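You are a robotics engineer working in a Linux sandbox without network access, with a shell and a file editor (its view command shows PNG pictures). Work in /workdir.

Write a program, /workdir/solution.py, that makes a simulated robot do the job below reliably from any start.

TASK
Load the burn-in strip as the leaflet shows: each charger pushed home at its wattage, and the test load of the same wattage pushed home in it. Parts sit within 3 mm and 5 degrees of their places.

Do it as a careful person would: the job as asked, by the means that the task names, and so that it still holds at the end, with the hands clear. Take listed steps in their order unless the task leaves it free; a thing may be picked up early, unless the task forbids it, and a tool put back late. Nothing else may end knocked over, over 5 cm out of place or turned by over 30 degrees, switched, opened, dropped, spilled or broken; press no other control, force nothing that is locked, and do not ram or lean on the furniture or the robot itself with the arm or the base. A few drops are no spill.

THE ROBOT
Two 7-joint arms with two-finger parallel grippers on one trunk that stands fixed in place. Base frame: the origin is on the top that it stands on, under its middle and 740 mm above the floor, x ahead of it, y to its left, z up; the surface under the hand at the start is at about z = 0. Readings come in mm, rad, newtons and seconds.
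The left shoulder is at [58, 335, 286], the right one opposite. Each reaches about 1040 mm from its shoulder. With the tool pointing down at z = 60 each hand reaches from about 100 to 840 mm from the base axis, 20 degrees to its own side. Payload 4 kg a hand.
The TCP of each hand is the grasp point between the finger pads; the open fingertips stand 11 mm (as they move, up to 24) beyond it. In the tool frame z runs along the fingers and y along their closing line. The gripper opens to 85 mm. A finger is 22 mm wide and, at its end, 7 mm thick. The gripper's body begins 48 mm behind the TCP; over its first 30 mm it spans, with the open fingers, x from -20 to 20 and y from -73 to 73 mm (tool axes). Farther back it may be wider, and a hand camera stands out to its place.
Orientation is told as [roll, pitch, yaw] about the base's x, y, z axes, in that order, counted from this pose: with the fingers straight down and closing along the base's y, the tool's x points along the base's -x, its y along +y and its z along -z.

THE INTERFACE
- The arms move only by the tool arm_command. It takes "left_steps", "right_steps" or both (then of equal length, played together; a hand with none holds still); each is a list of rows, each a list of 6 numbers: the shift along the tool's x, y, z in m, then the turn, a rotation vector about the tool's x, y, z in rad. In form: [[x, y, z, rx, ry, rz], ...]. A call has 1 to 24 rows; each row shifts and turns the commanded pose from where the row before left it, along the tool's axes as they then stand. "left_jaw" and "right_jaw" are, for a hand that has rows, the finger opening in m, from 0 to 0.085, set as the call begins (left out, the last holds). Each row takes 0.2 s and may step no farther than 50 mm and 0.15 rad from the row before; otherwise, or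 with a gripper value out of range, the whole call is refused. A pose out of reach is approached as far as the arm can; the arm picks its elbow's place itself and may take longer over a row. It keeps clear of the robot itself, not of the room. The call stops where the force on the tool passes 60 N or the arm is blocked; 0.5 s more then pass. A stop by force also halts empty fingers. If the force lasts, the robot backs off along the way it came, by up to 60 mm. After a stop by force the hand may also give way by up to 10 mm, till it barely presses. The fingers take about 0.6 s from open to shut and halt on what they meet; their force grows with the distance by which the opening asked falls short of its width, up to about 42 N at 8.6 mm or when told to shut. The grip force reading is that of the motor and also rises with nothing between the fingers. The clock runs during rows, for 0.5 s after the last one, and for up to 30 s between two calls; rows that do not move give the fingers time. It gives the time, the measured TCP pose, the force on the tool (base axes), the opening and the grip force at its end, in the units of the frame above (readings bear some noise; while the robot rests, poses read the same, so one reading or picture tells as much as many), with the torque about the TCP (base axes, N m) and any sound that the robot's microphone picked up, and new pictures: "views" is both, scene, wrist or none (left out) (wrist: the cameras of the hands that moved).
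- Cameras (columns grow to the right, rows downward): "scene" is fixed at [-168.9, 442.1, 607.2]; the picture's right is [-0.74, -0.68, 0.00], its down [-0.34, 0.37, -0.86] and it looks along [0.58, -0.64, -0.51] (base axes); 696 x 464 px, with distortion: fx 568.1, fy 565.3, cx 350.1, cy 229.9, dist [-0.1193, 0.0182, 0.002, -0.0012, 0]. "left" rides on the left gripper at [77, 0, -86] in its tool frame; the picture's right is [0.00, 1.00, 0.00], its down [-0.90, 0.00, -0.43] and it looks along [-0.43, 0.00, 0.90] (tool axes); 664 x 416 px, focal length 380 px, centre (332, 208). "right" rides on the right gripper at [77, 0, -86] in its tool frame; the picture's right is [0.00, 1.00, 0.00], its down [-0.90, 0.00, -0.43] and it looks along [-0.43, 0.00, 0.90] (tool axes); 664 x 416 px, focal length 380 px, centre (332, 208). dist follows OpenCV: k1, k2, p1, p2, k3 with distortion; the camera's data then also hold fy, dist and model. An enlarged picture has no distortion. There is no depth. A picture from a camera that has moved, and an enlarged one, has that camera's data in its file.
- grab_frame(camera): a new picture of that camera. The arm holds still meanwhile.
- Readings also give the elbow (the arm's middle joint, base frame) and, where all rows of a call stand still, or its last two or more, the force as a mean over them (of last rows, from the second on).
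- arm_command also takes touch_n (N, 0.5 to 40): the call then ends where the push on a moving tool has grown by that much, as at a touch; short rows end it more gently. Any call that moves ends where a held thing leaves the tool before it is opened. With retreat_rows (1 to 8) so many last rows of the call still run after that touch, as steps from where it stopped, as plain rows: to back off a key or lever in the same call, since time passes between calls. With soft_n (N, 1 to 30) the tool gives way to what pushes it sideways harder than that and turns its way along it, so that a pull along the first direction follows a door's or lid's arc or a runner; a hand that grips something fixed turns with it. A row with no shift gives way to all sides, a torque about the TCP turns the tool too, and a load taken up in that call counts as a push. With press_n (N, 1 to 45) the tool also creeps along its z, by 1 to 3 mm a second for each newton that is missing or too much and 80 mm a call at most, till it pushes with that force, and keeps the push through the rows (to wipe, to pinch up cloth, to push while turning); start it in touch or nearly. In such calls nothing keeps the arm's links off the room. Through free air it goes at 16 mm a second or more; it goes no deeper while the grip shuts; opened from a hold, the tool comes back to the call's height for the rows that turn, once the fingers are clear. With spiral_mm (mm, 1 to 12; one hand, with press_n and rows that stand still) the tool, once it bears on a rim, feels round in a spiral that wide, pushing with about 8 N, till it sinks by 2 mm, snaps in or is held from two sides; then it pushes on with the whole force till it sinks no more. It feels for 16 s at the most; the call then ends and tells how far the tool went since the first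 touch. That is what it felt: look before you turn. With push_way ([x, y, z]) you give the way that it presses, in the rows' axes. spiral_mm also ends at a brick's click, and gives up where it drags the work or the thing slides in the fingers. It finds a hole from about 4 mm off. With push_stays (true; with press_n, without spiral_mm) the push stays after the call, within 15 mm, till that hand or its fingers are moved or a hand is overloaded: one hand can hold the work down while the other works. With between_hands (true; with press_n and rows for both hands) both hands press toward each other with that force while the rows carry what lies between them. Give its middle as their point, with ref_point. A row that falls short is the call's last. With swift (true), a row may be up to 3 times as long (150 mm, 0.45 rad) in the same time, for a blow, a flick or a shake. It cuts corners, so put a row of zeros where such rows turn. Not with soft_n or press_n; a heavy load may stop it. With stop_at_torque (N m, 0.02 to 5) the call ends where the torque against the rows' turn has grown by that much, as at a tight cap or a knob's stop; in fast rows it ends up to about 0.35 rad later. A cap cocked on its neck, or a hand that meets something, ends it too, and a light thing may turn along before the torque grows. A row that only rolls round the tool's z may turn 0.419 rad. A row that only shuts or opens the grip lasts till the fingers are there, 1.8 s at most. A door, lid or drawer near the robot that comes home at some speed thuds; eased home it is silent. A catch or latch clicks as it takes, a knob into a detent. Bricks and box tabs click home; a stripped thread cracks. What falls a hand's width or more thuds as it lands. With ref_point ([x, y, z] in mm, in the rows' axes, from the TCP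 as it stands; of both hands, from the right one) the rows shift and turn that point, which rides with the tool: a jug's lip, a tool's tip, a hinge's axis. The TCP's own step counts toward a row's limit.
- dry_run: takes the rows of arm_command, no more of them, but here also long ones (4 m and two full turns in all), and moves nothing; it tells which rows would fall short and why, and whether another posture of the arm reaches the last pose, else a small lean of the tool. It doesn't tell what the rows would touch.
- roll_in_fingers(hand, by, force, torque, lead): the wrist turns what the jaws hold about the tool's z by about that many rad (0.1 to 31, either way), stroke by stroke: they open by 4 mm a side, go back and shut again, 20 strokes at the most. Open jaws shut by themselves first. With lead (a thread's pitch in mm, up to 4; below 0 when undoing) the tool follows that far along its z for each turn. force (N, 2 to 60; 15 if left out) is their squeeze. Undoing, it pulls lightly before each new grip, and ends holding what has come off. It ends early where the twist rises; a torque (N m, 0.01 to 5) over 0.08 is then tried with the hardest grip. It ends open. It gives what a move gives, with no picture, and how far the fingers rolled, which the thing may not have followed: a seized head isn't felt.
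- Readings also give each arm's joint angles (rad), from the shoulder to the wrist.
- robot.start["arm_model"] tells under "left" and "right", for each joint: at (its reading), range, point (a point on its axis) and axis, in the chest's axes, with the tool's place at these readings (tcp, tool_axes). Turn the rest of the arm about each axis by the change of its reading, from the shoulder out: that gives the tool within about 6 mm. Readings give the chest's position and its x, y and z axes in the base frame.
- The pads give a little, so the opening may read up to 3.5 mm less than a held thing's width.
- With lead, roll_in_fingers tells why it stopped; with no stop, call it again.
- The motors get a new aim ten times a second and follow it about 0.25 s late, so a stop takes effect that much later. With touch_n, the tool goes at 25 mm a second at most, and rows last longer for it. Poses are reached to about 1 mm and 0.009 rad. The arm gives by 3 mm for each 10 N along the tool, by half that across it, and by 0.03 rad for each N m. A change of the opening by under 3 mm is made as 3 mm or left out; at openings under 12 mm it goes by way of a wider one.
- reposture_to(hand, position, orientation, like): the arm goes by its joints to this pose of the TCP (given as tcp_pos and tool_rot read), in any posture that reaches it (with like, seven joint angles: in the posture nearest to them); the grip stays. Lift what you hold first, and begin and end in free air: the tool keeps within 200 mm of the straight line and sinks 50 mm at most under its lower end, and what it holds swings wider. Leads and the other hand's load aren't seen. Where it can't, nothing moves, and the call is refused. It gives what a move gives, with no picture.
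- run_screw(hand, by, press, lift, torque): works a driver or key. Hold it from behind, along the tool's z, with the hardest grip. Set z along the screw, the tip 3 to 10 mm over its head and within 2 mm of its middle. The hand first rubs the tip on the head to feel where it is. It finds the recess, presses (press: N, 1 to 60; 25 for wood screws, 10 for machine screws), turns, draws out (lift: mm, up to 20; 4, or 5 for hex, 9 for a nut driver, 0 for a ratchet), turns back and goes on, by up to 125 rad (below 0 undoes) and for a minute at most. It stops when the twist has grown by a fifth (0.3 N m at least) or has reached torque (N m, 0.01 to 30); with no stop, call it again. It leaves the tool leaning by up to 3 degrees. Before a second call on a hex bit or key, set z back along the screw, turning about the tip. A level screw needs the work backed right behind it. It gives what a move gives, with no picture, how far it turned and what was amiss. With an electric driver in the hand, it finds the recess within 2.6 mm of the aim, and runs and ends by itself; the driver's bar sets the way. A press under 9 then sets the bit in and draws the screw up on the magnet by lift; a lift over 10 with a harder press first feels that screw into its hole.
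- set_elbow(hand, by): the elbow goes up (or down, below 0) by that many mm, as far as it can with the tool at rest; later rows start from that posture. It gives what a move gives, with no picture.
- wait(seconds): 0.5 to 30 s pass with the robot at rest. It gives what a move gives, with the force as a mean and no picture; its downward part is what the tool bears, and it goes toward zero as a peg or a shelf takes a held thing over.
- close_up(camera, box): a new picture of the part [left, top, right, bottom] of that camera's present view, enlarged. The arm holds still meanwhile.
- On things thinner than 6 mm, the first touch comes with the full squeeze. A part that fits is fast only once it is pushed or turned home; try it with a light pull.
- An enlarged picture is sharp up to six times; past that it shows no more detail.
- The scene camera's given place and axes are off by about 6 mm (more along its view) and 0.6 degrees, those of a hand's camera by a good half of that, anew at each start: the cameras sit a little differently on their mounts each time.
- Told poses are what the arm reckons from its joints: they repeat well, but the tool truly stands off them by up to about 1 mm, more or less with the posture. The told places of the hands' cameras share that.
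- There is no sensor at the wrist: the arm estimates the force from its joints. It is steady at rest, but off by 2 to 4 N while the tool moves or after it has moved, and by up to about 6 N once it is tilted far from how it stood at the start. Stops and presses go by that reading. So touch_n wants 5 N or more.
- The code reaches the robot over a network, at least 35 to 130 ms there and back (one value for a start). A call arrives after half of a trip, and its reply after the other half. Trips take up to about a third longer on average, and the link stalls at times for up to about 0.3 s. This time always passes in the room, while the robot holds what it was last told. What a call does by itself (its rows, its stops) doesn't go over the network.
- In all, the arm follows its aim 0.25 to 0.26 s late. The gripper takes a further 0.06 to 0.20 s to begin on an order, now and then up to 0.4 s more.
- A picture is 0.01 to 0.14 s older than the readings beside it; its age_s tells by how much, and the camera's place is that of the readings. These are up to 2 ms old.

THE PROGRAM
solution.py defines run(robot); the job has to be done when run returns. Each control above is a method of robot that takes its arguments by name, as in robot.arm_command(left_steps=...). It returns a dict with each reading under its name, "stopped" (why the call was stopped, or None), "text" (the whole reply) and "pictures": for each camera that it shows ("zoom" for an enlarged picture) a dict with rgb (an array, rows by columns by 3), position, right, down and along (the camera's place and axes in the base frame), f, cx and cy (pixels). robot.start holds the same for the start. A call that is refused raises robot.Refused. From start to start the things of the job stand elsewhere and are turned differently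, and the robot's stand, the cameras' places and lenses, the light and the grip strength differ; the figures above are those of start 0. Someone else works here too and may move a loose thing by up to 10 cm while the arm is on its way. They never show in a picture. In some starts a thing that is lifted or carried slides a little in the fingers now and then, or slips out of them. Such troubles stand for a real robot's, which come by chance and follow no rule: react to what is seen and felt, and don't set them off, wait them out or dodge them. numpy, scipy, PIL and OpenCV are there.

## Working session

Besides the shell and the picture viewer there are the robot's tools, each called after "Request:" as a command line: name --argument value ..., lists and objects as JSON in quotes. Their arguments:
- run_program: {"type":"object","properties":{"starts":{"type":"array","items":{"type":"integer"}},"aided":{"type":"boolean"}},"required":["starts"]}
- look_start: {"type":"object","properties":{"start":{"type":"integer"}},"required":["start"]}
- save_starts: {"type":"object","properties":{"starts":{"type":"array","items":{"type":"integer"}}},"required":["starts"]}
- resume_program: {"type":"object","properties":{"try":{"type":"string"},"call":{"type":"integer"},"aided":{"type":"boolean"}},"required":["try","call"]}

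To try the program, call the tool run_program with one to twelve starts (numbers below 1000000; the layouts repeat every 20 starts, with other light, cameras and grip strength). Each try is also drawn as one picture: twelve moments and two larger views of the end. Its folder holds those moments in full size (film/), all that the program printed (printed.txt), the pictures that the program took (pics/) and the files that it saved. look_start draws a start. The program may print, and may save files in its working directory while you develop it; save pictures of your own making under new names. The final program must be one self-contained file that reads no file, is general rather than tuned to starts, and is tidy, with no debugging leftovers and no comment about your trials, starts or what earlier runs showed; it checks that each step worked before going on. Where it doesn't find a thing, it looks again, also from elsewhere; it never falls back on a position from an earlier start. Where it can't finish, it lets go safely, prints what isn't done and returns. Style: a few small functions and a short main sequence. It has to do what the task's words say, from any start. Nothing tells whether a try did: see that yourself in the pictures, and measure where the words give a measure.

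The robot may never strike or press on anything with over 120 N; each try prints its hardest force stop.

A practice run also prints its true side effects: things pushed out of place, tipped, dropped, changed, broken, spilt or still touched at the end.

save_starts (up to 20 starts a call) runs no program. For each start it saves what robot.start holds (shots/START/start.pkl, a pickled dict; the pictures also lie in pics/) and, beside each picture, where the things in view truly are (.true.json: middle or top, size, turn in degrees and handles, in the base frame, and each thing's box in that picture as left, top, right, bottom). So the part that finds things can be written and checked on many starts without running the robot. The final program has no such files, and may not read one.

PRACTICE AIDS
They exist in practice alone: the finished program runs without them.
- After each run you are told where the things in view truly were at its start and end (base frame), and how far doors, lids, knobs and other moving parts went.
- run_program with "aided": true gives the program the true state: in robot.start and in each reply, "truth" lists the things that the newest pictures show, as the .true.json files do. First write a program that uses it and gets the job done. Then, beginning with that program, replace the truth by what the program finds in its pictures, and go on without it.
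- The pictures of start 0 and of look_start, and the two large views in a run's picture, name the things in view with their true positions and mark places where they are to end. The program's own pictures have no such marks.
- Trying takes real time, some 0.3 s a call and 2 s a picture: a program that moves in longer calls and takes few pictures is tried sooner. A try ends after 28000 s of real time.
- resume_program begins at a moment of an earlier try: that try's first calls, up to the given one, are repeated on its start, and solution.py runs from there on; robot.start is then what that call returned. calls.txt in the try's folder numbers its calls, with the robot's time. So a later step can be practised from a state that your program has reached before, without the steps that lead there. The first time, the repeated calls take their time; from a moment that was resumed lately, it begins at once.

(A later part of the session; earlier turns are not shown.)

```bash
cd /workdir && grep -v "  cmd\|PRINT\|match" runs/011_start9/out.txt | cut -c1-150; awk '/===== 65 W orange/,0' runs/011_start9/out.txt | grep -v PRINT | head -42 | cut -c1-190
```

```text
  28.6 SURVEY [ 388.  -149.9   54.    -0.4   -2.1    1.7] [ 329.8 -150.7   11.7    0.4   -9.2    0.7] [-0.9 -1.6  6.5 -0.1  3.  -2. ]
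  28.6 IDENTIFY [('white', 95), ('gold', -104), ('black', 275), ('red', -272), ('blue', 35), ('silver', -48), ('pink', 155), ('purple', -216), ('green
  28.6 ===== 12 W white charger
  28.6 PLAN 12 W white charger w 32.0 48.0 cover 0.48 [261.22 -55.8   68.06   0.    -0.01  -1.57] [395.71 -29.84  91.98  -0.    -0.    -1.57]
  43.9 POSE_IN_HAND moved [-0.22 -0.44  0.22] [-0.02 -0.1   0.07] (None,)
  45.9 POSE_IN_HAND moved [ 0.23 -0.22 -0.65] [ 0.02  0.06 -0.13] (None,)
  50.2 POSE_IN_HAND moved [ 1.17 -0.12 -1.31] [ 0.06  0.32 -0.  ] (np.float64(55.78054660395455),)
  55.7 ENTER 12 W white charger depth 4.3
  72.0 PUSH (True, False)
  75.2 RELEASE 12 W white charger [ 1.6  -2.35  0.37]
  75.2 ===== 12 W gold test load
  75.2 PLAN 12 W gold test load w 24.0 40.0 cover 0.76 [ 262.88 -254.8    60.86    0.      0.17    0.  ] [397.77 -27.63 136.01   0.     0.18  -0.  ]
  91.8 POSE_IN_HAND moved [-0.17 -0.32  0.35] [-0.11  0.19  0.12] (None,)
  93.7 POSE_IN_HAND moved [ 0.88  0.   -0.07] [ 0.01  0.57 -0.02] (None,)
  98.2 ENTER 12 W gold test load depth 3.3
 107.5 PUSH (True, False)
 110.5 RELEASE 12 W gold test load [ 1.19 -3.31  0.37]
 110.5 ===== 20 W black charger
 110.5 PLAN 20 W black charger w 32.0 48.0 cover 0.48 [261.1  124.2   68.13   0.    -0.01  -1.57] [395.59 -89.46  93.2    0.01  -0.    -1.57]
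 126.4 POSE_IN_HAND moved [ 0.05 -0.89 -0.35] [0.08 0.36 0.06] (None,)
 128.3 POSE_IN_HAND moved [-0.19  0.5   0.11] [ 0.07 -0.17 -0.05] (None,)
 133.1 ENTER 20 W black charger depth 7.4
 144.4 PUSH (True, False)
 147.4 RELEASE 20 W black charger [ 1.78 -3.16  0.79]
 147.4 ===== 20 W red test load
 147.4 PLAN 20 W red test load w 24.0 40.0 cover 0.76 [ 263.   -422.8    60.8     0.      0.17    0.  ] [398.   -89.07 135.54   0.     0.18   0.  ]
 164.6 POSE_IN_HAND moved [0.02 0.22 1.29] [ 0.07  1.1  -0.07] (None,)
 166.8 POSE_IN_HAND moved [ 0.52  0.17 -0.42] [-0.03  0.16  0.08] (None,)
 171.3 ENTER 20 W red test load depth 3.8
 178.4 PUSH (True, False)
 181.2 RELEASE 20 W red test load [ 0.94 -1.96  0.78]
 181.2 ===== 30 W blue charger
 181.2 PLAN 30 W blue charger w 32.0 48.0 cover 0.48 [ 261.26 -115.8    68.04    0.     -0.01   -1.57] [ 396.11 -149.34   92.36    0.     -0.     -1.5
 196.0 POSE_IN_HAND moved [0.09 0.08 0.26] [ 0.14 -0.17  0.21] (None,)
 197.9 POSE_IN_HAND moved [-0.14  0.15 -0.06] [ 0.12 -0.07  0.01] (None,)
 202.7 ENTER 30 W blue charger depth 5.9
 218.0 PUSH (True, False)
 221.2 RELEASE 30 W blue charger [ 1.28 -2.69  0.19]
 221.2 ===== 30 W silver test load
 221.2 PLAN 30 W silver test load w 24.0 40.0 cover 0.80 [ 261.46 -198.8    61.01    0.      0.      0.  ] [ 396.79 -149.11  135.55    0.      0.01   
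 235.9 POSE_IN_HAND moved [-0.04  0.04 -0.05] [-0.13 -0.49  0.15] (None,)
 238.1 POSE_IN_HAND moved [-0.59 -0.09  0.39] [-0.1   0.51  0.05] (None,)
 242.4 ENTER 30 W silver test load depth 3.3
 249.7 PUSH (True, False)
 252.9 RELEASE 30 W silver test load [ 1.41 -0.45  0.33]
 252.9 ===== 45 W pink charger
 252.9 PLAN 45 W pink charger w 32.0 48.0 cover 0.48 [261.18   4.2   68.08   0.    -0.01  -1.57] [ 396.11 -209.21   91.92    0.     -0.01   -1.57]
 268.8 POSE_IN_HAND moved [-0.47 -0.75  0.3 ] [ 0.08 -0.17  0.06] (None,)
 270.8 POSE_IN_HAND moved [ 0.68  0.38 -0.18] [-0.    0.79 -0.03] (None,)
 275.5 ENTER 45 W pink charger depth 6.0
 290.7 PUSH (True, False)
 293.9 RELEASE 45 W pink charger [ 0.13 -1.57  0.59]
 293.9 ===== 45 W purple test load
 293.9 PLAN 45 W purple test load w 24.0 40.0 cover 0.76 [ 262.96 -366.8    60.82    0.      0.17    0.  ] [ 398.04 -209.33  135.14    0.01    0.18   
 309.9 POSE_IN_HAND moved [-0.38  0.42  0.93] [-0.1   0.38 -0.22] (None,)
 312.1 POSE_IN_HAND moved [-0.02 -0.24 -0.51] [-0.08 -0.17 -0.1 ] (None,)
 316.5 ENTER 45 W purple test load depth 3.5
 324.6 PUSH (True, False)
 327.7 RELEASE 45 W purple test load [ 1.33 -1.07  0.18]
 327.7 ===== 65 W green charger
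 327.7 PLAN 65 W green charger w 32.0 48.0 cover 0.48 [261.14  64.2   68.11   0.    -0.01  -1.57] [ 396.14 -269.17   92.4    -0.     -0.01   -1.57]
 344.6 POSE_IN_HAND moved [-0.68 -0.07  0.22] [ 0.13 -0.1   0.37] (None,)
 346.5 POSE_IN_HAND moved [ 0.   -0.24 -0.33] [0.07 0.02 0.1 ] (None,)
 351.6 ENTER 65 W green charger depth 7.0
 362.8 PUSH (True, False)
 365.8 RELEASE 65 W green charger [ 1.62 -3.05  0.52]
 365.8 ===== 65 W orange test load
 365.8 PLAN 65 W orange test load w 24.0 40.0 cover 0.76 [ 262.92 -310.8    60.84    0.      0.17    0.  ] [ 398.18 -268.1   135.67   -0.      0.18   
 380.7 POSE_IN_HAND moved [-0.86 -0.06  1.18] [-0.07  0.45 -0.07] (None,)
 382.7 POSE_IN_HAND moved [-0.13  0.23 -0.13] [-0.03 -0.21 -0.03] (None,)
 387.1 ENTER 65 W orange test load depth 1.9
 405.4 PUSH (False, False)
 429.4 END real 759 s
 365.8 ===== 65 W orange test load
 365.8 PLAN 65 W orange test load w 24.0 40.0 cover 0.76 [ 262.92 -310.8    60.84    0.      0.17    0.  ] [ 398.18 -268.1   135.67   -0.      0.18    0.  ]
 367.8   cmd set_jaw r 2 [ 397. -268.  135.] [ 0.01  0.   -1.56] F [-0.2  1.1 -1. ] 40.3 j [-0.5  0.5 -0.9  2.1  0.5  0.8  0.8] e [ 228. -427.  659.]
 371.2   cmd travel r 14 [ 263.5 -312.1  106.4] [-0.    0.17  0.  ] F [ 0.7 -0.7 -0.2] 40.3 j [-0.9  0.7 -1.4  2.4  0.8  1.   2. ] e [ 235. -548.  601.]
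 371.2 match sight LOAD views [140] 0.91 [ 263.1 -309.4   23.    -3.3    2.3   -0.5] 0.1s
 372.4   cmd pick r 2 [ 264.7 -308.5  100.6] [-0.    0.18  0.  ] F [-0.7  1.2  1.3] 40.3 j [-0.8  0.8 -1.4  2.4  0.8  1.   2. ] e [ 246. -545.  596.]
 374.8   cmd pick r 9 [ 264.1 -309.1   60.9] [-0.    0.19 -0.01] F [ 1.2  2.1 -1.5] 40.3 j [-0.7  0.8 -1.2  2.4  1.   0.9  1.9] e [ 283. -539.  576.]
 376.2   cmd set_jaw r 2 [ 264.1 -309.2   60.9] [-0.    0.18 -0.01] F [ 1.2  1.9 -1.3] 24.1 j [-0.7  0.8 -1.2  2.4  1.   0.9  1.9] e [ 283. -539.  576.]
 377.9   cmd pick r 5 [ 264.1 -309.5   95.1] [-0.    0.18 -0.01] F [ 0.5  1.8 -1.5] 24.1 j [-0.8  0.8 -1.3  2.4  0.8  1.   2. ] e [ 250. -544.  594.]
 380.7   cmd travel r 11 [ 397.9 -268.   169.2] [-0.    0.18 -0.01] F [ 2.1 -0.3 -0.3] 24.1 j [-0.6  0.8 -1.3  1.9  0.7  1.3  2.2] e [ 296. -516.  581.]
 380.7 match pose_in_hand LOAD views [142] 0.96 [ 397.7 -268.4  130.    -1.8    8.2    0.5] 0.1s
 380.7 POSE_IN_HAND moved [-0.86 -0.06  1.18] [-0.07  0.45 -0.07] (None,)
 380.7 match track_strip STRIP views [144] 0.85 [ 388.4 -149.5   54.5   -5.6   -7.5    1.1] 0.0s
 382.7   cmd enter r 5 [ 395.3 -268.5  149.8] [-0.01  0.17  0.  ] F [ 1.1  0.5 -0.4] 24.1 j [-0.6  0.8 -1.3  1.9  0.7  1.3  2.2] e [ 300. -515.  577.]
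 382.7 match pose_in_hand LOAD views [146] 0.96 [ 395.9 -268.9  110.7   -9.2  -12.4    9.2] 0.1s
 382.7 POSE_IN_HAND moved [-0.13  0.23 -0.13] [-0.03 -0.21 -0.03] (None,)
 382.7 match track_strip STRIP views [148] 0.84 [ 388.1 -149.3   54.3   -6.6   -8.2    1.3] 0.0s
 384.1   cmd enter r 2 [ 396.1 -269.3  151. ] [-0.01  0.17 -0.01] F [ 0.1  0.1 -0.1] 24.1 j [-0.6  0.8 -1.3  1.9  0.7  1.3  2.2] e [ 300. -515.  578.]
 385.1   cmd enter r 2 [ 395.5 -268.3  149.8] [-0.    0.17 -0.01] F [-1.6  0.8 -1.8] 24.1 j [-0.6  0.8 -1.3  1.9  0.7  1.3  2.2] e [ 301. -517.  576.]
 387.1   cmd enter r 7 [ 395.1 -268.6  143.3] [-0.    0.17 -0.01] F [1.2 0.8 0.4] 24.1 j [-0.6  0.8 -1.3  1.9  0.7  1.2  2.2] e [ 304. -517.  574.] stopped in row 7 (right hand): the force o
 387.1 ENTER 65 W orange test load depth 1.9
 388.1   cmd push r 2 [ 395.1 -268.5  143.3] [-0.01  0.17 -0.01] F [1.  0.6 2.6] 24.1 j [-0.6  0.8 -1.3  1.9  0.7  1.2  2.2] e [ 304. -517.  574.]
 389.2   cmd push r 2 [ 395.2 -268.4  143.3] [-0.01  0.17 -0.01] F [0.2 0.3 7.7] 24.1 j [-0.6  0.8 -1.3  1.9  0.7  1.2  2.2] e [ 304. -516.  574.]
 390.2   cmd push r 2 [ 395.5 -268.5  143.2] [-0.01  0.17 -0.01] F [ 0.2 -0.1 10.2] 24.1 j [-0.6  0.8 -1.3  1.9  0.7  1.2  2.2] e [ 305. -516.  574.]
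 391.2   cmd push r 2 [ 395.7 -268.4  142.9] [-0.01  0.17 -0.01] F [-0.4 -0.9 15.1] 24.1 j [-0.6  0.8 -1.3  1.9  0.7  1.2  2.2] e [ 305. -515.  574.]
 392.2   cmd push r 2 [ 396.  -268.4  142.6] [-0.01  0.17 -0.01] F [-0.7 -0.8 16.6] 24.1 j [-0.6  0.8 -1.3  1.9  0.7  1.2  2.2] e [ 305. -515.  573.]
 393.2   cmd push r 2 [ 395.7 -268.4  142.3] [-0.01  0.18 -0.01] F [-1.6 -0.8 20.7] 24.1 j [-0.6  0.8 -1.3  1.9  0.7  1.2  2.2] e [ 306. -516.  573.]
 394.2   cmd push r 2 [ 395.8 -268.4  142.3] [-0.01  0.18 -0.01] F [-2.4 -1.3 26. ] 24.1 j [-0.6  0.8 -1.3  1.9  0.7  1.2  2.2] e [ 306. -516.  573.]
 395.2   cmd push r 2 [ 395.9 -268.4  142.3] [-0.01  0.18 -0.01] F [-3.  -1.6 28.3] 24.1 j [-0.6  0.8 -1.3  1.9  0.7  1.2  2.2] e [ 306. -516.  573.]
 396.2   cmd push r 2 [ 396.1 -268.4  142.1] [-0.01  0.18 -0.01] F [-3.3 -2.2 33.1] 24.1 j [-0.6  0.8 -1.3  1.9  0.7  1.2  2.2] e [ 306. -516.  572.]
 397.2   cmd push r 2 [ 396.4 -268.6  141.5] [-0.01  0.17 -0.01] F [-1.6 -2.7 34. ] 24.1 j [-0.6  0.8 -1.3  1.9  0.7  1.2  2.2] e [ 306. -516.  573.]
 398.2   cmd push r 2 [ 396.8 -268.6  141. ] [-0.01  0.17 -0.01] F [-2.1 -2.5 35.1] 24.1 j [-0.6  0.8 -1.3  1.9  0.7  1.2  2.2] e [ 306. -516.  573.]
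 399.3   cmd push r 2 [ 398.2 -268.4  139.6] [-0.01  0.17 -0.01] F [-2.6 -4.4 36.2] 24.1 j [-0.6  0.8 -1.3  1.9  0.8  1.2  2.2] e [ 307. -515.  572.]
 400.3   cmd push r 2 [ 398.7 -268.3  138.6] [-0.01  0.17 -0.01] F [-0.9 -3.5 38.3] 24.1 j [-0.6  0.8 -1.3  1.9  0.8  1.2  2.2] e [ 307. -515.  572.]
 401.3   cmd push r 2 [ 399.4 -268.2  136.9] [-0.01  0.16 -0.01] F [-0.1 -2.7 37.2] 24.1 j [-0.6  0.8 -1.3  1.9  0.8  1.2  2.2] e [ 308. -515.  571.]
 402.3   cmd push r 2 [ 400.1 -268.2  135.6] [-0.01  0.16 -0.01] F [ 0.9 -2.9 37.8] 24.1 j [-0.6  0.8 -1.3  1.9  0.8  1.2  2.2] e [ 309. -515.  571.]
 403.3   cmd push r 2 [ 400.7 -268.4  134. ] [-0.01  0.16 -0.01] F [ 3.4 -3.  38.6] 24.1 j [-0.6  0.8 -1.3  1.9  0.8  1.2  2.2] e [ 309. -515.  570.]
 404.4   cmd push r 2 [ 400.9 -268.5  132.7] [-0.01  0.16 -0.01] F [ 3.9 -3.4 38. ] 24.1 j [-0.6  0.8 -1.3  1.9  0.8  1.2  2.2] e [ 310. -515.  569.]
 405.4   cmd push r 2 [ 400.1 -268.5  132.5] [-0.01  0.16 -0.01] F [ 5.9 -2.3 15.2] 24.1 j [-0.6  0.8 -1.3  1.9  0.8  1.2  2.2] e [ 309. -516.  570.]
 405.4 PUSH (False, False)
 407.1   cmd set_jaw r 2 [ 400.3 -268.6  132.5] [-0.01  0.16 -0.01] F [-0.7  2.2 -1.3] 40.3 j [-0.6  0.8 -1.3  1.9  0.8  1.2  2.2] e [ 309. -516.  570.] heard: thud
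 408.5   cmd release r 4 [ 396.1 -268.9  171.7] [-0.01  0.17 -0.01] F [-0.3  2.2  0.4] 40.3 j [-0.6  0.8 -1.3  1.9  0.7  1.3  2.2] e [ 289. -515.  587.]
```

```bash
cd /workdir && ls && cat build.sh && cat src/a_geometry.py src/b_vision.py
```

```text
M0.npy
__pycache__
build.sh
dv.py
g1.py
g2.py
g3.py
lib0.py
lm.py
m0.npy
mont.py
ov.py
pics
runs
shots
solution.py
src
start0
t1.py
t2.py
t3.py
tail.py
#!/bin/bash
cd /workdir; cat src/*.py "$@" > solution.py; python3 -m py_compile solution.py && wc -l solution.py
"""Load the burn-in strip: each charger into its outlet, then its test load into the charger.

The right hand does the job. Its camera finds things by matching the edges of box models.
Lengths are in mm and angles in rad. A pose is a 4 x 4 matrix, and a box is the matrix that
maps the cube from -1 to 1 onto it.
"""
from itertools import product

import cv2
import numpy as np
from numpy.linalg import inv, norm
from scipy.optimize import linear_sum_assignment
from scipy.spatial.transform import Rotation

UP = np.array([0.0, 0.0, 1.0])
DOWN = np.diag([-1.0, 1.0, -1.0, 1.0])


class Trouble(Exception):
    """A step did not work."""


# ---------------------------------------------------------------- geometry

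def pose(position=(0, 0, 0), turn=(0, 0, 0)):
    result = np.eye(4)
    result[:3, :3] = Rotation.from_rotvec(turn).as_matrix()
    result[:3, 3] = position
    return result


def yawed(angle):
    return pose(turn=angle * UP)


def raised(place, height):
    return pose(height * UP) @ place


def apply(place, points):
    return np.asarray(points) @ place[:3, :3].T + place[:3, 3]


def turn_of(place):
    return Rotation.from_matrix(place[:3, :3]).as_rotvec()


def unit(vectors):
    return vectors / np.maximum(norm(vectors, axis=-1, keepdims=True), 1e-9)


def spread(limit, step):
    return np.arange(-limit, limit + step / 2, step)


def grid(xs, ys, zs=(0,)):
    return np.array(list(product(xs, ys, zs)), float)


def box(low, high):
    result = np.diag([*np.subtract(high, low) / 2, 1])
    result[:3, 3] = np.add(high, low) / 2
    return result


def gap(first, second):
    """The least distance between two sets of boxes, below zero where they overlap."""
    a, b = np.broadcast_arrays(first[:, None, :3], second[None, :, :3])
    sides = np.concatenate([a[..., :3], b[..., :3]], -1)
    own = unit(sides.swapaxes(-1, -2))
    crossed = np.cross(own[:, :, :3, None], own[:, :, None, 3:]).reshape(*a.shape[:2], 9, 3)
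    axes = unit(np.concatenate([own, crossed + 1e-6], 2))
    apart = np.abs(axes @ (a - b)[..., 3:])[..., 0] - np.abs(axes @ sides).sum(-1)
    return apart.max(-1).min()


def first_hit(starts, ends, boxes):
    """How far along each line, from 0 to 1, it enters one of the boxes; infinite if never."""
    back = inv(boxes)
    turned = back[:, :3, :3].swapaxes(1, 2)
    origin = np.atleast_2d(starts) @ turned + back[:, None, :3, 3]
    way = (ends - starts) @ turned + 1e-9
    near, far = (-np.sign(way) - origin) / way, (np.sign(way) - origin) / way
    near, far = near.max(-1), far.min(-1)
    return np.where((near < far) & (near < 1) & (far > 0), near, np.inf).min(0, initial=np.inf)


# ---------------------------------------------------------------- models of the things

def edge_samples(low, high, radius=0.0, spacing=3.0, thin=False):
    """Rows of (point, direction, both faces' normals, radius, thin) along a box's edges.

    A box of no height is a rectangle printed on a top face; thin marks a dark line.
    """
    corners = np.array([np.add(low, radius), np.subtract(high, radius)])
    printed = low[2] == high[2]
    axes, rows = np.eye(3), []
    for along, i, j in product(range(3), range(2), range(2)):
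        a, b = (k for k in range(3) if k != along)
        if printed and (along == 2 or j):
            continue
        faces = [UP, UP] if printed else [axes[a] * (2 * i - 1), axes[b] * (2 * j - 1)]
        start, end = corners[:, along]
        count = round((end - start) / spacing)
        for share in (np.arange(count) + 0.5) / max(count, 1):
            point = np.empty(3)
            point[[along, a, b]] = start + share * (end - start), corners[i, a], corners[j, b]
            rows.append([*point, *axes[along], *faces[0], *faces[1], radius, thin])
    return rows


def solid(x, y, bottom, top, radius=0.0, spacing=3.0, at=(0, 0)):
    """The arguments of edge_samples for a box that is x by y in plan."""
    low, high = (at[0] - x / 2, at[1] - y / 2, bottom), (at[0] + x / 2, at[1] + y / 2, top)
    return low, high, radius, spacing


class Shape:
    """A thing as solid boxes, with points along the edges that a picture shows."""

    def __init__(self, solids, marks=(), lines=()):
        self.boxes = np.array([box(low, high) for low, high, _, _ in solids])
        self.cores = np.array([box(np.add(low, 0.3 + 0.3 * r), np.subtract(high, 0.3 + 0.3 * r))
                               for low, high, r, _ in solids])
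        self.middle = self.boxes[0, :3, 3]
        self.edges = np.array([row for item in (*solids, *marks) for row in edge_samples(*item)]
                              + [row for item in lines for row in edge_samples(*item, True)])

    def seen_from(self, eye):
        """Points, directions and thinness of the edges in sight from a point in its own frame."""
        point, along, face, other = (self.edges[:, k:k + 3] for k in (0, 3, 6, 9))
        radius, thin = self.edges[:, 12:13], self.edges[:, 13] > 0
        facing = np.array([((eye - point) * normal).sum(1) > 0 for normal in (face, other)])
        outward = unit(np.cross(along, eye - point))
        point = point + radius * outward * np.sign((outward * (face + other)).sum(1))[:, None]
        seen = np.where(radius[:, 0] > 0, facing[0] != facing[1], facing.any(0))
        seen[seen] = first_hit(eye, point[seen], self.cores) > 1
        return point[seen], along[seen], thin[seen]


# The origin of a part lies under its body, where it meets its socket; the plug points down.
HEIGHT = 42
CHARGER = Shape([solid(32, 30, 0, HEIGHT, 4.0),
                 *(solid(6.35, 1.5, -16, 0, spacing=6, at=(0, y)) for y in (-6.35, 6.35))],
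                [solid(5.7, 13.2, HEIGHT, HEIGHT), solid(7, 14.5, HEIGHT, HEIGHT)])
LOAD = Shape([solid(14.5, 24, 7.5, HEIGHT), solid(14.5, 24, 0, 7.5, 1.5), solid(4.5, 12, -9, 0)],
             [solid(2.7, 3.2, HEIGHT, HEIGHT, at=at) for at in product((-4.3, 0, 4.3), (-10.4, 10.4))])
OUTLETS = [(8, y) for y in (120, 60, 0, -60, -120)]
STRIP = Shape([solid(80, 320, -42, 0, spacing=np.inf)],
              [solid(77.6, 317.3, 0, 0, spacing=8),
               *(solid(8, 2.8, 0, 0, at=(x, y + side)) for x, y in OUTLETS for side in (-6.35, 6.35))],
              [solid(47.4, 49.4, 0, 0, spacing=8, at=outlet) for outlet in OUTLETS])
PALLET = Shape([solid(230, 620, -12, 0, spacing=np.inf),
                solid(44, 290, 0, 19, spacing=15, at=(-68, 155)),
                solid(36, 274, 0, 12, spacing=15, at=(-68, -160))],
               [solid(224, 614, 0, 0, spacing=15)])


def hand_boxes(opening):
    """The gripper, its cameras and the wrist as boxes in the tool's frame."""
    half, tip = opening / 2, 24 - 13 * (opening / 85) ** 3
    finger = np.array([box((-11, half, tip - 40), (11, half + 13, tip)),
                       box((-20, half, tip - 50), (20, half + 33, tip - 38)),
                       box((-20, half, tip - 66), (20, min(half + 45, 76), tip - 50))])
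    wide = 62 + 0.16 * opening
    return np.array([*finger, *np.diag([1, -1, 1, 1]) @ finger,
                     box((-20, -wide, -90), (20, wide, -42)),
                     box((-39, -39, -150), (39, 39, -76)),
                     box((0, -25, -128), (102, 25, -70)),
                     box((0, -48, -200), (88, 48, -148)),
                     box((-46, -46, -360), (46, 46, -150))])


# ---------------------------------------------------------------- matching models to pictures

DIRECTIONS = 8
FAINT_EDGE = 0.02   # the share by which brightness changes per pixel where an edge counts half


class View:
    """A picture with its camera's pose and the boxes that may hide things in it."""

    def __init__(self, picture, mount, hiders):
        told = np.eye(4)
        told[:3] = np.array([picture[k] for k in ("right", "down", "along", "position")]).T
        told[:3, :3] = Rotation.from_matrix(told[:3, :3]).as_matrix()
        self.camera = told @ mount
        self.focal = picture["f"]
        self.centre = np.array([picture["cx"], picture["cy"]]) - 0.5
        self.image = cv2.GaussianBlur(picture["rgb"].astype(np.float32) + 25, (0, 0), 0.8)
        self.size = np.array(self.image.shape[1::-1])
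        self.hiders = hiders

    def pixels(self, points):
        local = apply(inv(self.camera), points)
        return self.focal * local[..., :2] / np.maximum(local[..., 2:], 1) + self.centre

    def shows(self, points):
        pixels = self.pixels(points)
        inside = ((pixels > 3) & (pixels < self.size - 4)).all(1)
        return inside & (first_hit(self.camera[:3, 3], points, self.hiders) > 1)

    def outline(self, shape, place):
        """Points on a shape's visible edges, the edges' normals in the picture, and thinness."""
        points, along, thin = shape.seen_from(apply(inv(place), self.camera[:3, 3]))
        ahead, points = apply(place, points + along), apply(place, points)
        normals = unit(self.pixels(ahead) - self.pixels(points))[:, ::-1] * [1, -1]
        return points, normals, thin

    def edge_maps(self, slack):
        """For each direction, how clear an edge lies within slack pixels of each pixel."""
        dx, dy = (cv2.Sobel(np.log(self.image), -1, *order, scale=1 / 8) for order in ((1, 0), (0, 1)))
        xx, xy, yy = (cv2.GaussianBlur(p.sum(2), (0, 0), 1.5) for p in (dx * dx, dx * dy, dy * dy))
        width = 2 * round(slack / 2) + 1
        maps = []
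        for angle in np.arange(DIRECTIONS) * 2 * np.pi / DIRECTIONS:
            across = (xx - yy) * float(np.cos(angle)) + 2 * xy * float(np.sin(angle))
            clear = np.maximum(across / (xx + yy + FAINT_EDGE ** 2), 0) ** 2
            maps.append(cv2.blur(cv2.dilate(clear, np.ones((width, width))), (width, width)))
        return np.array(maps)

    def nearest_edges(self, points, normals, thin, slack):
        """The distance in pixels along each normal to the likeliest edge, and its clearness."""
        steps = spread(int(2.5 * slack) + 4, 1)
        spots = (self.pixels(points)[:, None, None] + steps[:, None, None] * normals[:, None, None]
                 + spread(3, 1.5)[:, None] * (normals[:, ::-1] * [1, -1])[:, None, None])
        profile = cv2.remap(self.image, spots.reshape(len(points), -1, 2).astype(np.float32), None,
                            cv2.INTER_LINEAR, borderMode=cv2.BORDER_REPLICATE)
        profile = profile.reshape(*spots.shape[:3], 3).mean(2)
        slope = norm(profile[:, 3:-1] - profile[:, 1:-3], axis=2) / 2
        dip = (profile[:, 4:] + profile[:, :-4] - 2 * profile[:, 2:-2]).mean(2) / 2
        response = np.where(thin[:, None], np.maximum(dip, 0), slope)
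        before, here, after = response[:, :-2], response[:, 1:-1], response[:, 2:]
        offset = steps[3:-3] + np.clip((after - before) / (4 * here - 2 * before - 2 * after + 1e-9), -1, 1)
        faint = FAINT_EDGE * profile[:, 3:-3].mean(2)
        clear = ((here >= before) & (here > after)) * here ** 2 / (here ** 2 + faint ** 2)
        best = np.arange(len(points)), (clear * np.exp(-0.5 * (offset / slack) ** 2)).argmax(1)
        return offset[best], clear[best]


def edge_errors(shape, place, view, slack):
    """Per edge point: its miss in mm, its clearness, and how moving shape or camera mends it."""
    points, normals, thin = view.outline(shape, place)
    shown = view.shows(points)
    if not shown.any():
        return np.zeros((0, 15))
    points, normals, thin = points[shown], normals[shown], thin[shown]
    local = apply(inv(view.camera), points)
    scale = local[:, 2] / view.focal
    offset, clear = view.nearest_edges(points, normals, thin, max(1.2, slack / scale.mean()))
    across = np.c_[normals, -(normals * local[:, :2]).sum(1) / local[:, 2]]
    way = across @ view.camera[:3, :3].T
    lever = points - apply(place, shape.middle)
    return np.c_[offset * scale, clear, scale, way, np.cross(lever, way), -across, -np.cross(local, across)]


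def refine(shape, place, views, freedom, slack, axes=np.eye(3), mount_freedom=(1e-6,) * 6):
    """Draw a shape onto the edges near it; returns how well it fits (0 to 1) and its pose.

    freedom holds the likely shifts and turns along the axes. With mount_freedom the views'
    cameras are corrected too.
    """
    basis = np.diag([*freedom, *mount_freedom])
    basis[:6] = np.kron(np.eye(2), axes) @ basis[:6]
    total = np.zeros(12)
    for width in np.geomspace(slack, 0.2, 8):
        rows = np.concatenate([edge_errors(shape, place, view, width) for view in views])
        if len(rows) < 12:
            return 0.0, place
        miss, clear, scale, effect = rows[:, 0], rows[:, 1], rows[:, 2], rows[:, 3:] @ basis
        noise = np.maximum(width, 0.7 * scale)
        step = np.zeros(12)
        for _ in range(4):
            weight = clear / (noise ** 2 + (miss - effect @ step) ** 2)
            step = np.linalg.solve(effect.T * weight @ effect + np.eye(12), effect.T * weight @ miss - total)
        total += step
        shift, turn, *mount = (basis @ step).reshape(4, 3)
        middle = apply(place, shape.middle)
        place = pose(middle + shift, turn) @ pose(-middle) @ place
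        for view in views:
            view.camera = view.camera @ pose(*mount)
    return np.mean(clear * np.exp(-0.5 * (miss / np.maximum(0.4, scale)) ** 2)), place


def scan(shape, guess, shifts, views, maps):
    """How well a shape's outline lies on edges at each of the shifts from a guess."""
    total, count = np.zeros(len(shifts)), 0
    for view, edges in zip(views, maps):
        points, normals, _ = view.outline(shape, pose(shifts[len(shifts) // 2]) @ guess)
        angle = np.arctan2(normals[:, 1], normals[:, 0])
        direction = np.rint(angle * DIRECTIONS / np.pi).astype(int) % DIRECTIONS
        local = apply(inv(view.camera), points).astype(np.float32)
        moves = ((shifts - shifts[len(shifts) // 2]) @ view.camera[:3, :3]).astype(np.float32)
        zoom = view.focal / np.maximum(local[:, 2] + moves[:, 2:], 1)
        column, row = (np.clip((local[:, k] + moves[:, k, None]) * zoom + float(view.centre[k] + 0.5),
                               0, view.size[k] - 1).astype(np.int32) for k in range(2))
        total += edges[direction, row, column].sum(1)
        count += len(points)
    return total / max(count, 1)


def match(shape, guesses, views, freedom, slack, axes=np.eye(3), keep=4):
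    """The best fit and pose of a shape, from guesses that are (pose, shifts slack apart)."""
    middle = apply(guesses[0][0], shape.middle) + guesses[0][1].mean(0)
    maps = [view.edge_maps(slack * view.focal / norm(middle - view.camera[:3, 3])) for view in views]
    found = []
    for guess, shifts in guesses:
        scores = scan(shape, guess, shifts, views, maps)
        found.append((scores.max(), pose(shifts[scores.argmax()]) @ guess))
    found.sort(key=lambda item: -item[0])
    return max((refine(shape, place, views, freedom, slack, axes) for _, place in found[:keep]),
               key=lambda item: item[0])
```

```bash
cd /workdir && cat src/c_hand.py src/d_cell.py src/e_find.py
```

```text
# ---------------------------------------------------------------- moving a hand

SHOULDER = np.array([58, -335, 286])
WRIST = np.array([0, 0, -309])
MID_YAW = -2.6   # the tool's yaw at which the last joint is about in the middle of its range


def stance_of(place, yaw_near=MID_YAW):
    """A tool pose as x, y, z, lean about x and y, and yaw; paths run straight in these."""
    lean = unit(np.cross(place[:3, 2], UP)) * np.arccos(np.clip(-place[2, 2], -1, 1))
    level = pose(turn=-lean) @ place @ DOWN
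    yaw = np.arctan2(level[1, 0], level[0, 0])
    return np.r_[place[:3, 3], lean[:2], yaw_near + (yaw - yaw_near + np.pi) % (2 * np.pi) - np.pi]


def place_of(stance):
    return pose(stance[:3], (*stance[3:5], 0)) @ yawed(stance[5]) @ DOWN


def subdivide(stances, step, turn=0.14):
    result = [stances[0]]
    for start, end in zip(stances, stances[1:]):
        change = end - start
        count = int(max(norm(change[:3]) / step, norm(change[3:]) / turn) + 0.999)
        result += [start + change * (k + 1) / count for k in range(count)]
    return np.array(result)


def rows_along(stances):
    places = [place_of(stance) for stance in stances]
    steps = [inv(a) @ b for a, b in zip(places, places[1:])]
    return [np.r_[step[:3, 3] / 1000, turn_of(step)].tolist() for step in steps]


def in_reach(place):
    return 255 < norm(apply(place, WRIST) - SHOULDER) < 715


class Hand:
    """One arm with its gripper and camera. Every move starts from the measured pose."""

    def __init__(self, robot, side):
        self.robot, self.side = robot, side
        self.mount = np.eye(4)
        self.held_width = None
        self.read(robot.start)
        self.whole_view = View(robot.start["pictures"][side], self.mount, None)
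        self.on_tool = inv(self.place) @ self.whole_view.camera

    def read(self, reply):
        own = {key[len(self.side) + 1:]: value for key, value in reply.items() if key.startswith(self.side)}
        self.place = pose(own["tcp_pos"], Rotation.from_euler("xyz", own["tool_rot"]).as_rotvec()) @ DOWN
        self.roll = own["joint angles"][6]
        self.stance = stance_of(self.place, MID_YAW + self.roll)
        self.opening, self.push = own["opening"], own["ft_force"][2]
        self.snapped = "snap" in reply["text"]

    def command(self, rows, jaw=None, **options):
        """Play rows; returns whether they ended at a touch."""
        if jaw is not None:
            options[self.side + "_jaw"] = jaw / 1000
        reply = self.robot.arm_command(**{self.side + "_steps": rows}, **options)
        self.read(reply)
        stopped = reply["stopped"] or ""
        if self.held_width and (self.opening < self.held_width - 5 or "left the tool" in stopped):
            self.held_width = None
            raise Trouble("it slipped out of the fingers")
        if stopped and "touch_n" not in options:
            raise Trouble(stopped)
        return bool(stopped)

    def follow(self, stances, step=30, **options):
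        rows = rows_along(subdivide([self.stance, *stances], step)) + [[0.0] * 6]
        return any(self.command(rows[k:k + 24], **options) for k in range(0, len(rows), 24))

    def move(self, place, step=30, **options):
        """Go straight to a pose nearby; returns whether a touch ended the move."""
        return self.follow([stance_of(place, self.stance[5])], step, **options)

    def rise(self, height, step=15, **options):
        return self.move(raised(self.place, height), step, **options)

    def set_jaw(self, opening):
        self.held_width = None
        self.command([[0.0] * 6] * 2, jaw=opening)

    def can_visit(self, places):
        if not all(in_reach(place) for place in places):
            return False
        rows = rows_along(subdivide([self.stance, *map(stance_of, places)], 1000, 1.5))
        return "fall short" not in self.robot.dry_run(**{self.side + "_steps": rows[:24]})["text"]

    def look(self, things=(), target=None, span=80):
        """A picture in which the things may hide others; round a target, one span mm high."""
        if target is None:
            picture = self.robot.grab_frame(camera=self.side)["pictures"][self.side]
        else:
            whole = self.whole_view
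            seen = apply(inv(self.place @ self.on_tool @ self.mount), target)
            half = whole.size / 2 * min(1, span * whole.focal / seen[2] / whole.size[1])
            centre = np.clip(whole.pixels(apply(whole.camera, seen)), half, whole.size - half)
            corners = np.r_[centre - half, centre + half].tolist()
            picture = self.robot.close_up(camera=self.side, box=corners)["pictures"]["zoom"]
        fingers = self.place @ hand_boxes(self.opening - 2)[:6]
        return View(picture, self.mount, np.concatenate([fingers, *(place @ shape.cores for shape, place in things)]))


# ---------------------------------------------------------------- what stands on the bench

# The leaflet's steps, from the 12 W outlet to the 65 W one: the charger's and the load's colours.
LEAFLET = [
    (12, "white", (235, 235, 235), "gold", (215, 185, 75)),
    (20, "black", (60, 62, 66), "red", (180, 55, 50)),
    (30, "blue", (85, 125, 215), "silver", (205, 212, 220)),
    (45, "pink", (240, 150, 190), "purple", (125, 75, 180)),
    (65, "green", (70, 175, 105), "orange", (230, 135, 35)),
]
POCKETS = {CHARGER: [(-68, 35 + 60 * k, 19) for k in range(5)],
           LOAD: [(-68, -48 - 56 * k, 12) for k in range(5)]}
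LANE = -15   # x on the pallet of the free lane between the racks and the strip
SURROUNDINGS = np.array([box((-700, -1200, -60), (700, 1200, -12)),
                         box((165, -1200, -12), (700, -330, 130)),
                         box((-200, 470, -12), (700, 1200, 150))])
EASEL = pose((135, 0, -12), (0, 0.47, 0)) @ box((0, -330, 0), (150, 330, 300))[None]
CLEARANCE = 25
MARGIN = 12

RESTING = (5, 5, 0.3, 0.003, 0.003, 0.05)
LOOSE = (5, 5, 5, 0.15, 0.15, 0.15)


class Part:
    def __init__(self, name, colour, shape, socket):
        self.name, self.colour, self.shape = name, colour, shape
        self.socket = socket      # its pose in the strip's frame once it is home
        self.plug = -(shape.boxes[:, 2, 3] - shape.boxes[:, 2, 2]).min()
        self.place = np.eye(4)
        self.lost = True
        self.pushed = False

    @property
    def middle(self):
        return apply(self.place, self.shape.middle)


class Bench:
    """What the robot knows of the bench, and the hand that works on it."""

    def __init__(self, hand):
        self.hand = hand
        self.pallet = self.strip = None
        self.overviews = []
        self.parts = []
        for (watts, charger, tint, load, shade), outlet in zip(LEAFLET, OUTLETS):
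            self.parts += [Part(f"{watts} W {charger} charger", tint, CHARGER, pose((*outlet, 0))),
                           Part(f"{watts} W {load} test load", shade, LOAD, pose((*outlet, HEIGHT)))]

    def things(self, without=None, fixtures=True):
        """The shapes and poses of what is known to stand on the bench."""
        found = [(part.shape, part.place) for part in self.parts if part is not without and not part.lost]
        return found + fixtures * [(PALLET, self.pallet), (STRIP, self.strip)]

    def obstacles(self, without=None):
        return np.concatenate([self.pallet @ SURROUNDINGS, self.pallet @ EASEL,
                               *(place @ shape.boxes for shape, place in self.things(without))])

    def offset(self, part):
        """How far a part is from home: sideways, upward, and its worst angle in degrees."""
        relative = inv(self.strip @ part.socket) @ part.place
        angle = min(norm(turn_of(yawed(flip) @ relative)) for flip in (0, np.pi))
        return norm(relative[:2, 3]), relative[2, 3], np.degrees(angle)

    def is_entered(self, part):
        aside, above, angle = self.offset(part)
        return aside < 2.5 and above < part.plug - 2.5 and angle < 8

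    def is_home(self, part):
        aside, above, angle = self.offset(part)
        return part.pushed and not part.lost and aside < 2.5 and above < 2 and angle < 5


def travel(bench, goal, part=None, held=None):
    """Take the hand to a pose, no higher than it takes to pass over things.

    held is the pose in the tool's frame of a part in the fingers, which goes by the lane.
    """
    hand, obstacles = bench.hand, bench.obstacles(part)
    moving = hand_boxes(hand.opening)
    start, end = hand.stance.copy(), stance_of(goal)
    corners = [start[:3], end[:3]]
    if part is not None:
        moving = np.concatenate([moving, held @ part.shape.boxes])
        corners[1:1] = [apply(bench.pallet, (LANE, apply(inv(bench.pallet), c)[1], 0)) for c in corners]
    along = np.r_[0, np.cumsum(norm(np.diff(np.array(corners)[:, :2], axis=0), axis=1) + 1e-6)]
    floor = min(start[2], end[2])
    path = subdivide([np.r_[corner[:2], floor, (start + (end - start) * share)[3:]]
                      for corner, share in zip(corners, along / along[-1])], 30)
    sag = 0 if part is None else CLEARANCE - MARGIN
    for stance in path:
        while stance[2] < 400 and not (
                gap(raised(place_of(stance), -sag) @ moving, obstacles) > MARGIN - 1
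                and norm(apply(place_of(stance), WRIST) - SHOULDER) > 250):
            stance[2] += 6
    heights = np.r_[start[2] if part is None else floor, path[:, 2], end[2] if part is None else floor]
    path[:, 2] = np.max([heights[:-2], heights[1:-1], heights[2:]], axis=0)
    hand.follow([*path, end])
    if norm(hand.place[:3, 3] - goal[:3, 3]) > 2 or norm(turn_of(inv(goal) @ hand.place)) > 0.01:
        hand.follow([end])
    if norm(hand.place[:3, 3] - goal[:3, 3]) > 5 or norm(turn_of(inv(goal) @ hand.place)) > 0.05:
        raise Trouble("the arm did not reach its pose")


def tool_above(frame, position, yaw):
    return frame @ pose(position) @ yawed(yaw) @ DOWN


def park(hand):
    """Take the idle hand up and to its own side, unwinding its wrist."""
    hand.follow([np.r_[330, 400, 380, 0, 0, hand.stance[5] + np.sign(hand.roll)]], 45)


def first_sight(hand):
    """The strip's rough pose, from high over the bench."""
    guesses = [(pose((370, -150, 54), angle * UP), grid(spread(140, 4), spread(240, 4)))
               for angle in spread(0.36, 0.03)]
    for x, y in ((300, -150), (260, -280), (260, -20), (400, -150)):
        hand.follow([np.array([x, y, 330, 0, 0, -0.2])], 45)
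        score, place = match(STRIP, guesses, [hand.look()], RESTING, 4)
        if score > 0.5:
            return place
    raise Trouble("the strip is not to be seen")


def overview_poses(bench):
    return [tool_above(bench.pallet, (x, y, 320), yaw)
            for x, y, yaw in ((-20, 150, -0.2), (-20, -150, -0.2), (60, -150, -np.pi), (60, 150, -np.pi))]


def take_views(bench, places):
    views = []
    for place in places:
        travel(bench, place)
        views.append(bench.hand.look())
    return views


def survey(bench):
    """Find the strip and the pallet, and from the strip how the camera sits on the hand."""
    hand = bench.hand
    bench.strip = first_sight(hand)
    bench.pallet = bench.strip @ pose((-58, 0, -42))
    views = take_views(bench, overview_poses(bench))
    guesses = [(bench.pallet @ yawed(angle), grid(spread(120, 5), spread(120, 5))) for angle in spread(0.36, 0.02)]
    bench.pallet = match(PALLET, guesses, views[:2], RESTING, 5)[1]
    bench.overviews = views[:]
    views += take_views(bench, [tool_above(bench.strip, (0, 0, 110), yaw) for yaw in (-np.pi, -np.pi / 2, 0)])
    before = views[0].camera
    bench.strip[2, 3] = 54
    score, bench.strip = refine(STRIP, bench.strip, views, (5, 5, 0.1, 0.003, 0.003, 0.05), 6,
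                                mount_freedom=(4, 4, 4, 0.01, 0.01, 0.01))
    hand.mount = inv(before) @ views[0].camera
    bench.pallet[2, 3] = 12
    other_score, bench.pallet = refine(PALLET, bench.pallet, views, RESTING, 6)
    if min(score, other_score) < 0.4:
        raise Trouble("the pictures of the strip and the pallet do not agree")


def colour_at(views, points, white):
    """The colour seen at the points, as hue and lightness against that at the white points."""
    samples = []
    for view in views:
        if view.shows(points).all() and view.shows(white).any():
            seen, reference = (np.median(view.image[tuple(view.pixels(p).round().astype(int).T[::-1])], 0)
                               for p in (points, white[view.shows(white)]))
            samples.append(seen / reference)
    return np.median(samples, 0) if samples else np.ones(3)


def identify(bench):
    """Tell by colour which part stands in which pocket of its rack."""
    white = apply(bench.strip, grid([-7, 23], [-120, -60, 0, 60, 120]))
    for shape, pockets in POCKETS.items():
        top = grid([-9, 9] if shape is CHARGER else [-4, 4], [-5, 0, 5], [HEIGHT])
        places = [bench.pallet @ pose(pocket) for pocket in pockets]
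        parts = [part for part in bench.parts if part.shape is shape]
        seen = np.log([colour_at(bench.overviews, apply(place, top), white) for place in places])
        known = np.log([np.add(part.colour, 25) / 245 for part in parts])
        difference = known[:, None] - seen[None]
        cost = norm(difference - 0.6 * difference.mean(2, keepdims=True), axis=2) ** 2
        for index, pocket in zip(*linear_sum_assignment(cost)):
            parts[index].place, parts[index].lost = places[pocket], False


def track_strip(bench, part=None):
    """Measure the strip anew; the parts in it go with it, save the one in the fingers."""
    view = bench.hand.look(bench.things(fixtures=False))
    freedom = (5, 5, 0.5, 0.004, 0.004, 0.05)
    score, place = match(STRIP, [(bench.strip, grid(spread(9, 1.5), spread(9, 1.5)))], [view], freedom, 1.5)
    if score < 0.5:
        guesses = [(bench.strip @ yawed(angle), grid(spread(120, 3), spread(120, 3))) for angle in spread(0.6, 0.025)]
        score, place = match(STRIP, guesses, [view], freedom, 3, keep=12)
    if score < 0.5:
        raise Trouble("the strip is not to be seen")
    for other in bench.parts:
        if other is not part and bench.is_entered(other):
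            other.place = place @ inv(bench.strip) @ other.place
    bench.strip = place


def sight(bench, part, heights=(0,), lift=0.3):
    """Measure a part anew that should be about where it was; raises if it is not there."""
    view = bench.hand.look(bench.things(part), part.middle)
    guesses = [(pose(part.middle, angle * UP) @ pose(-part.middle) @ part.place,
                grid(spread(6, 1), spread(6, 1), heights)) for angle in spread(0.12, 0.06)]
    score, place = match(part.shape, guesses, [view], (2, 2, lift, 0.01, 0.01, 0.1), 1)
    if score < 0.55:
        raise Trouble("it is not where it was")
    part.place = place


# ---------------------------------------------------------------- finding a part that has gone astray

def find(bench, part):
    raise Trouble("no search yet")
```

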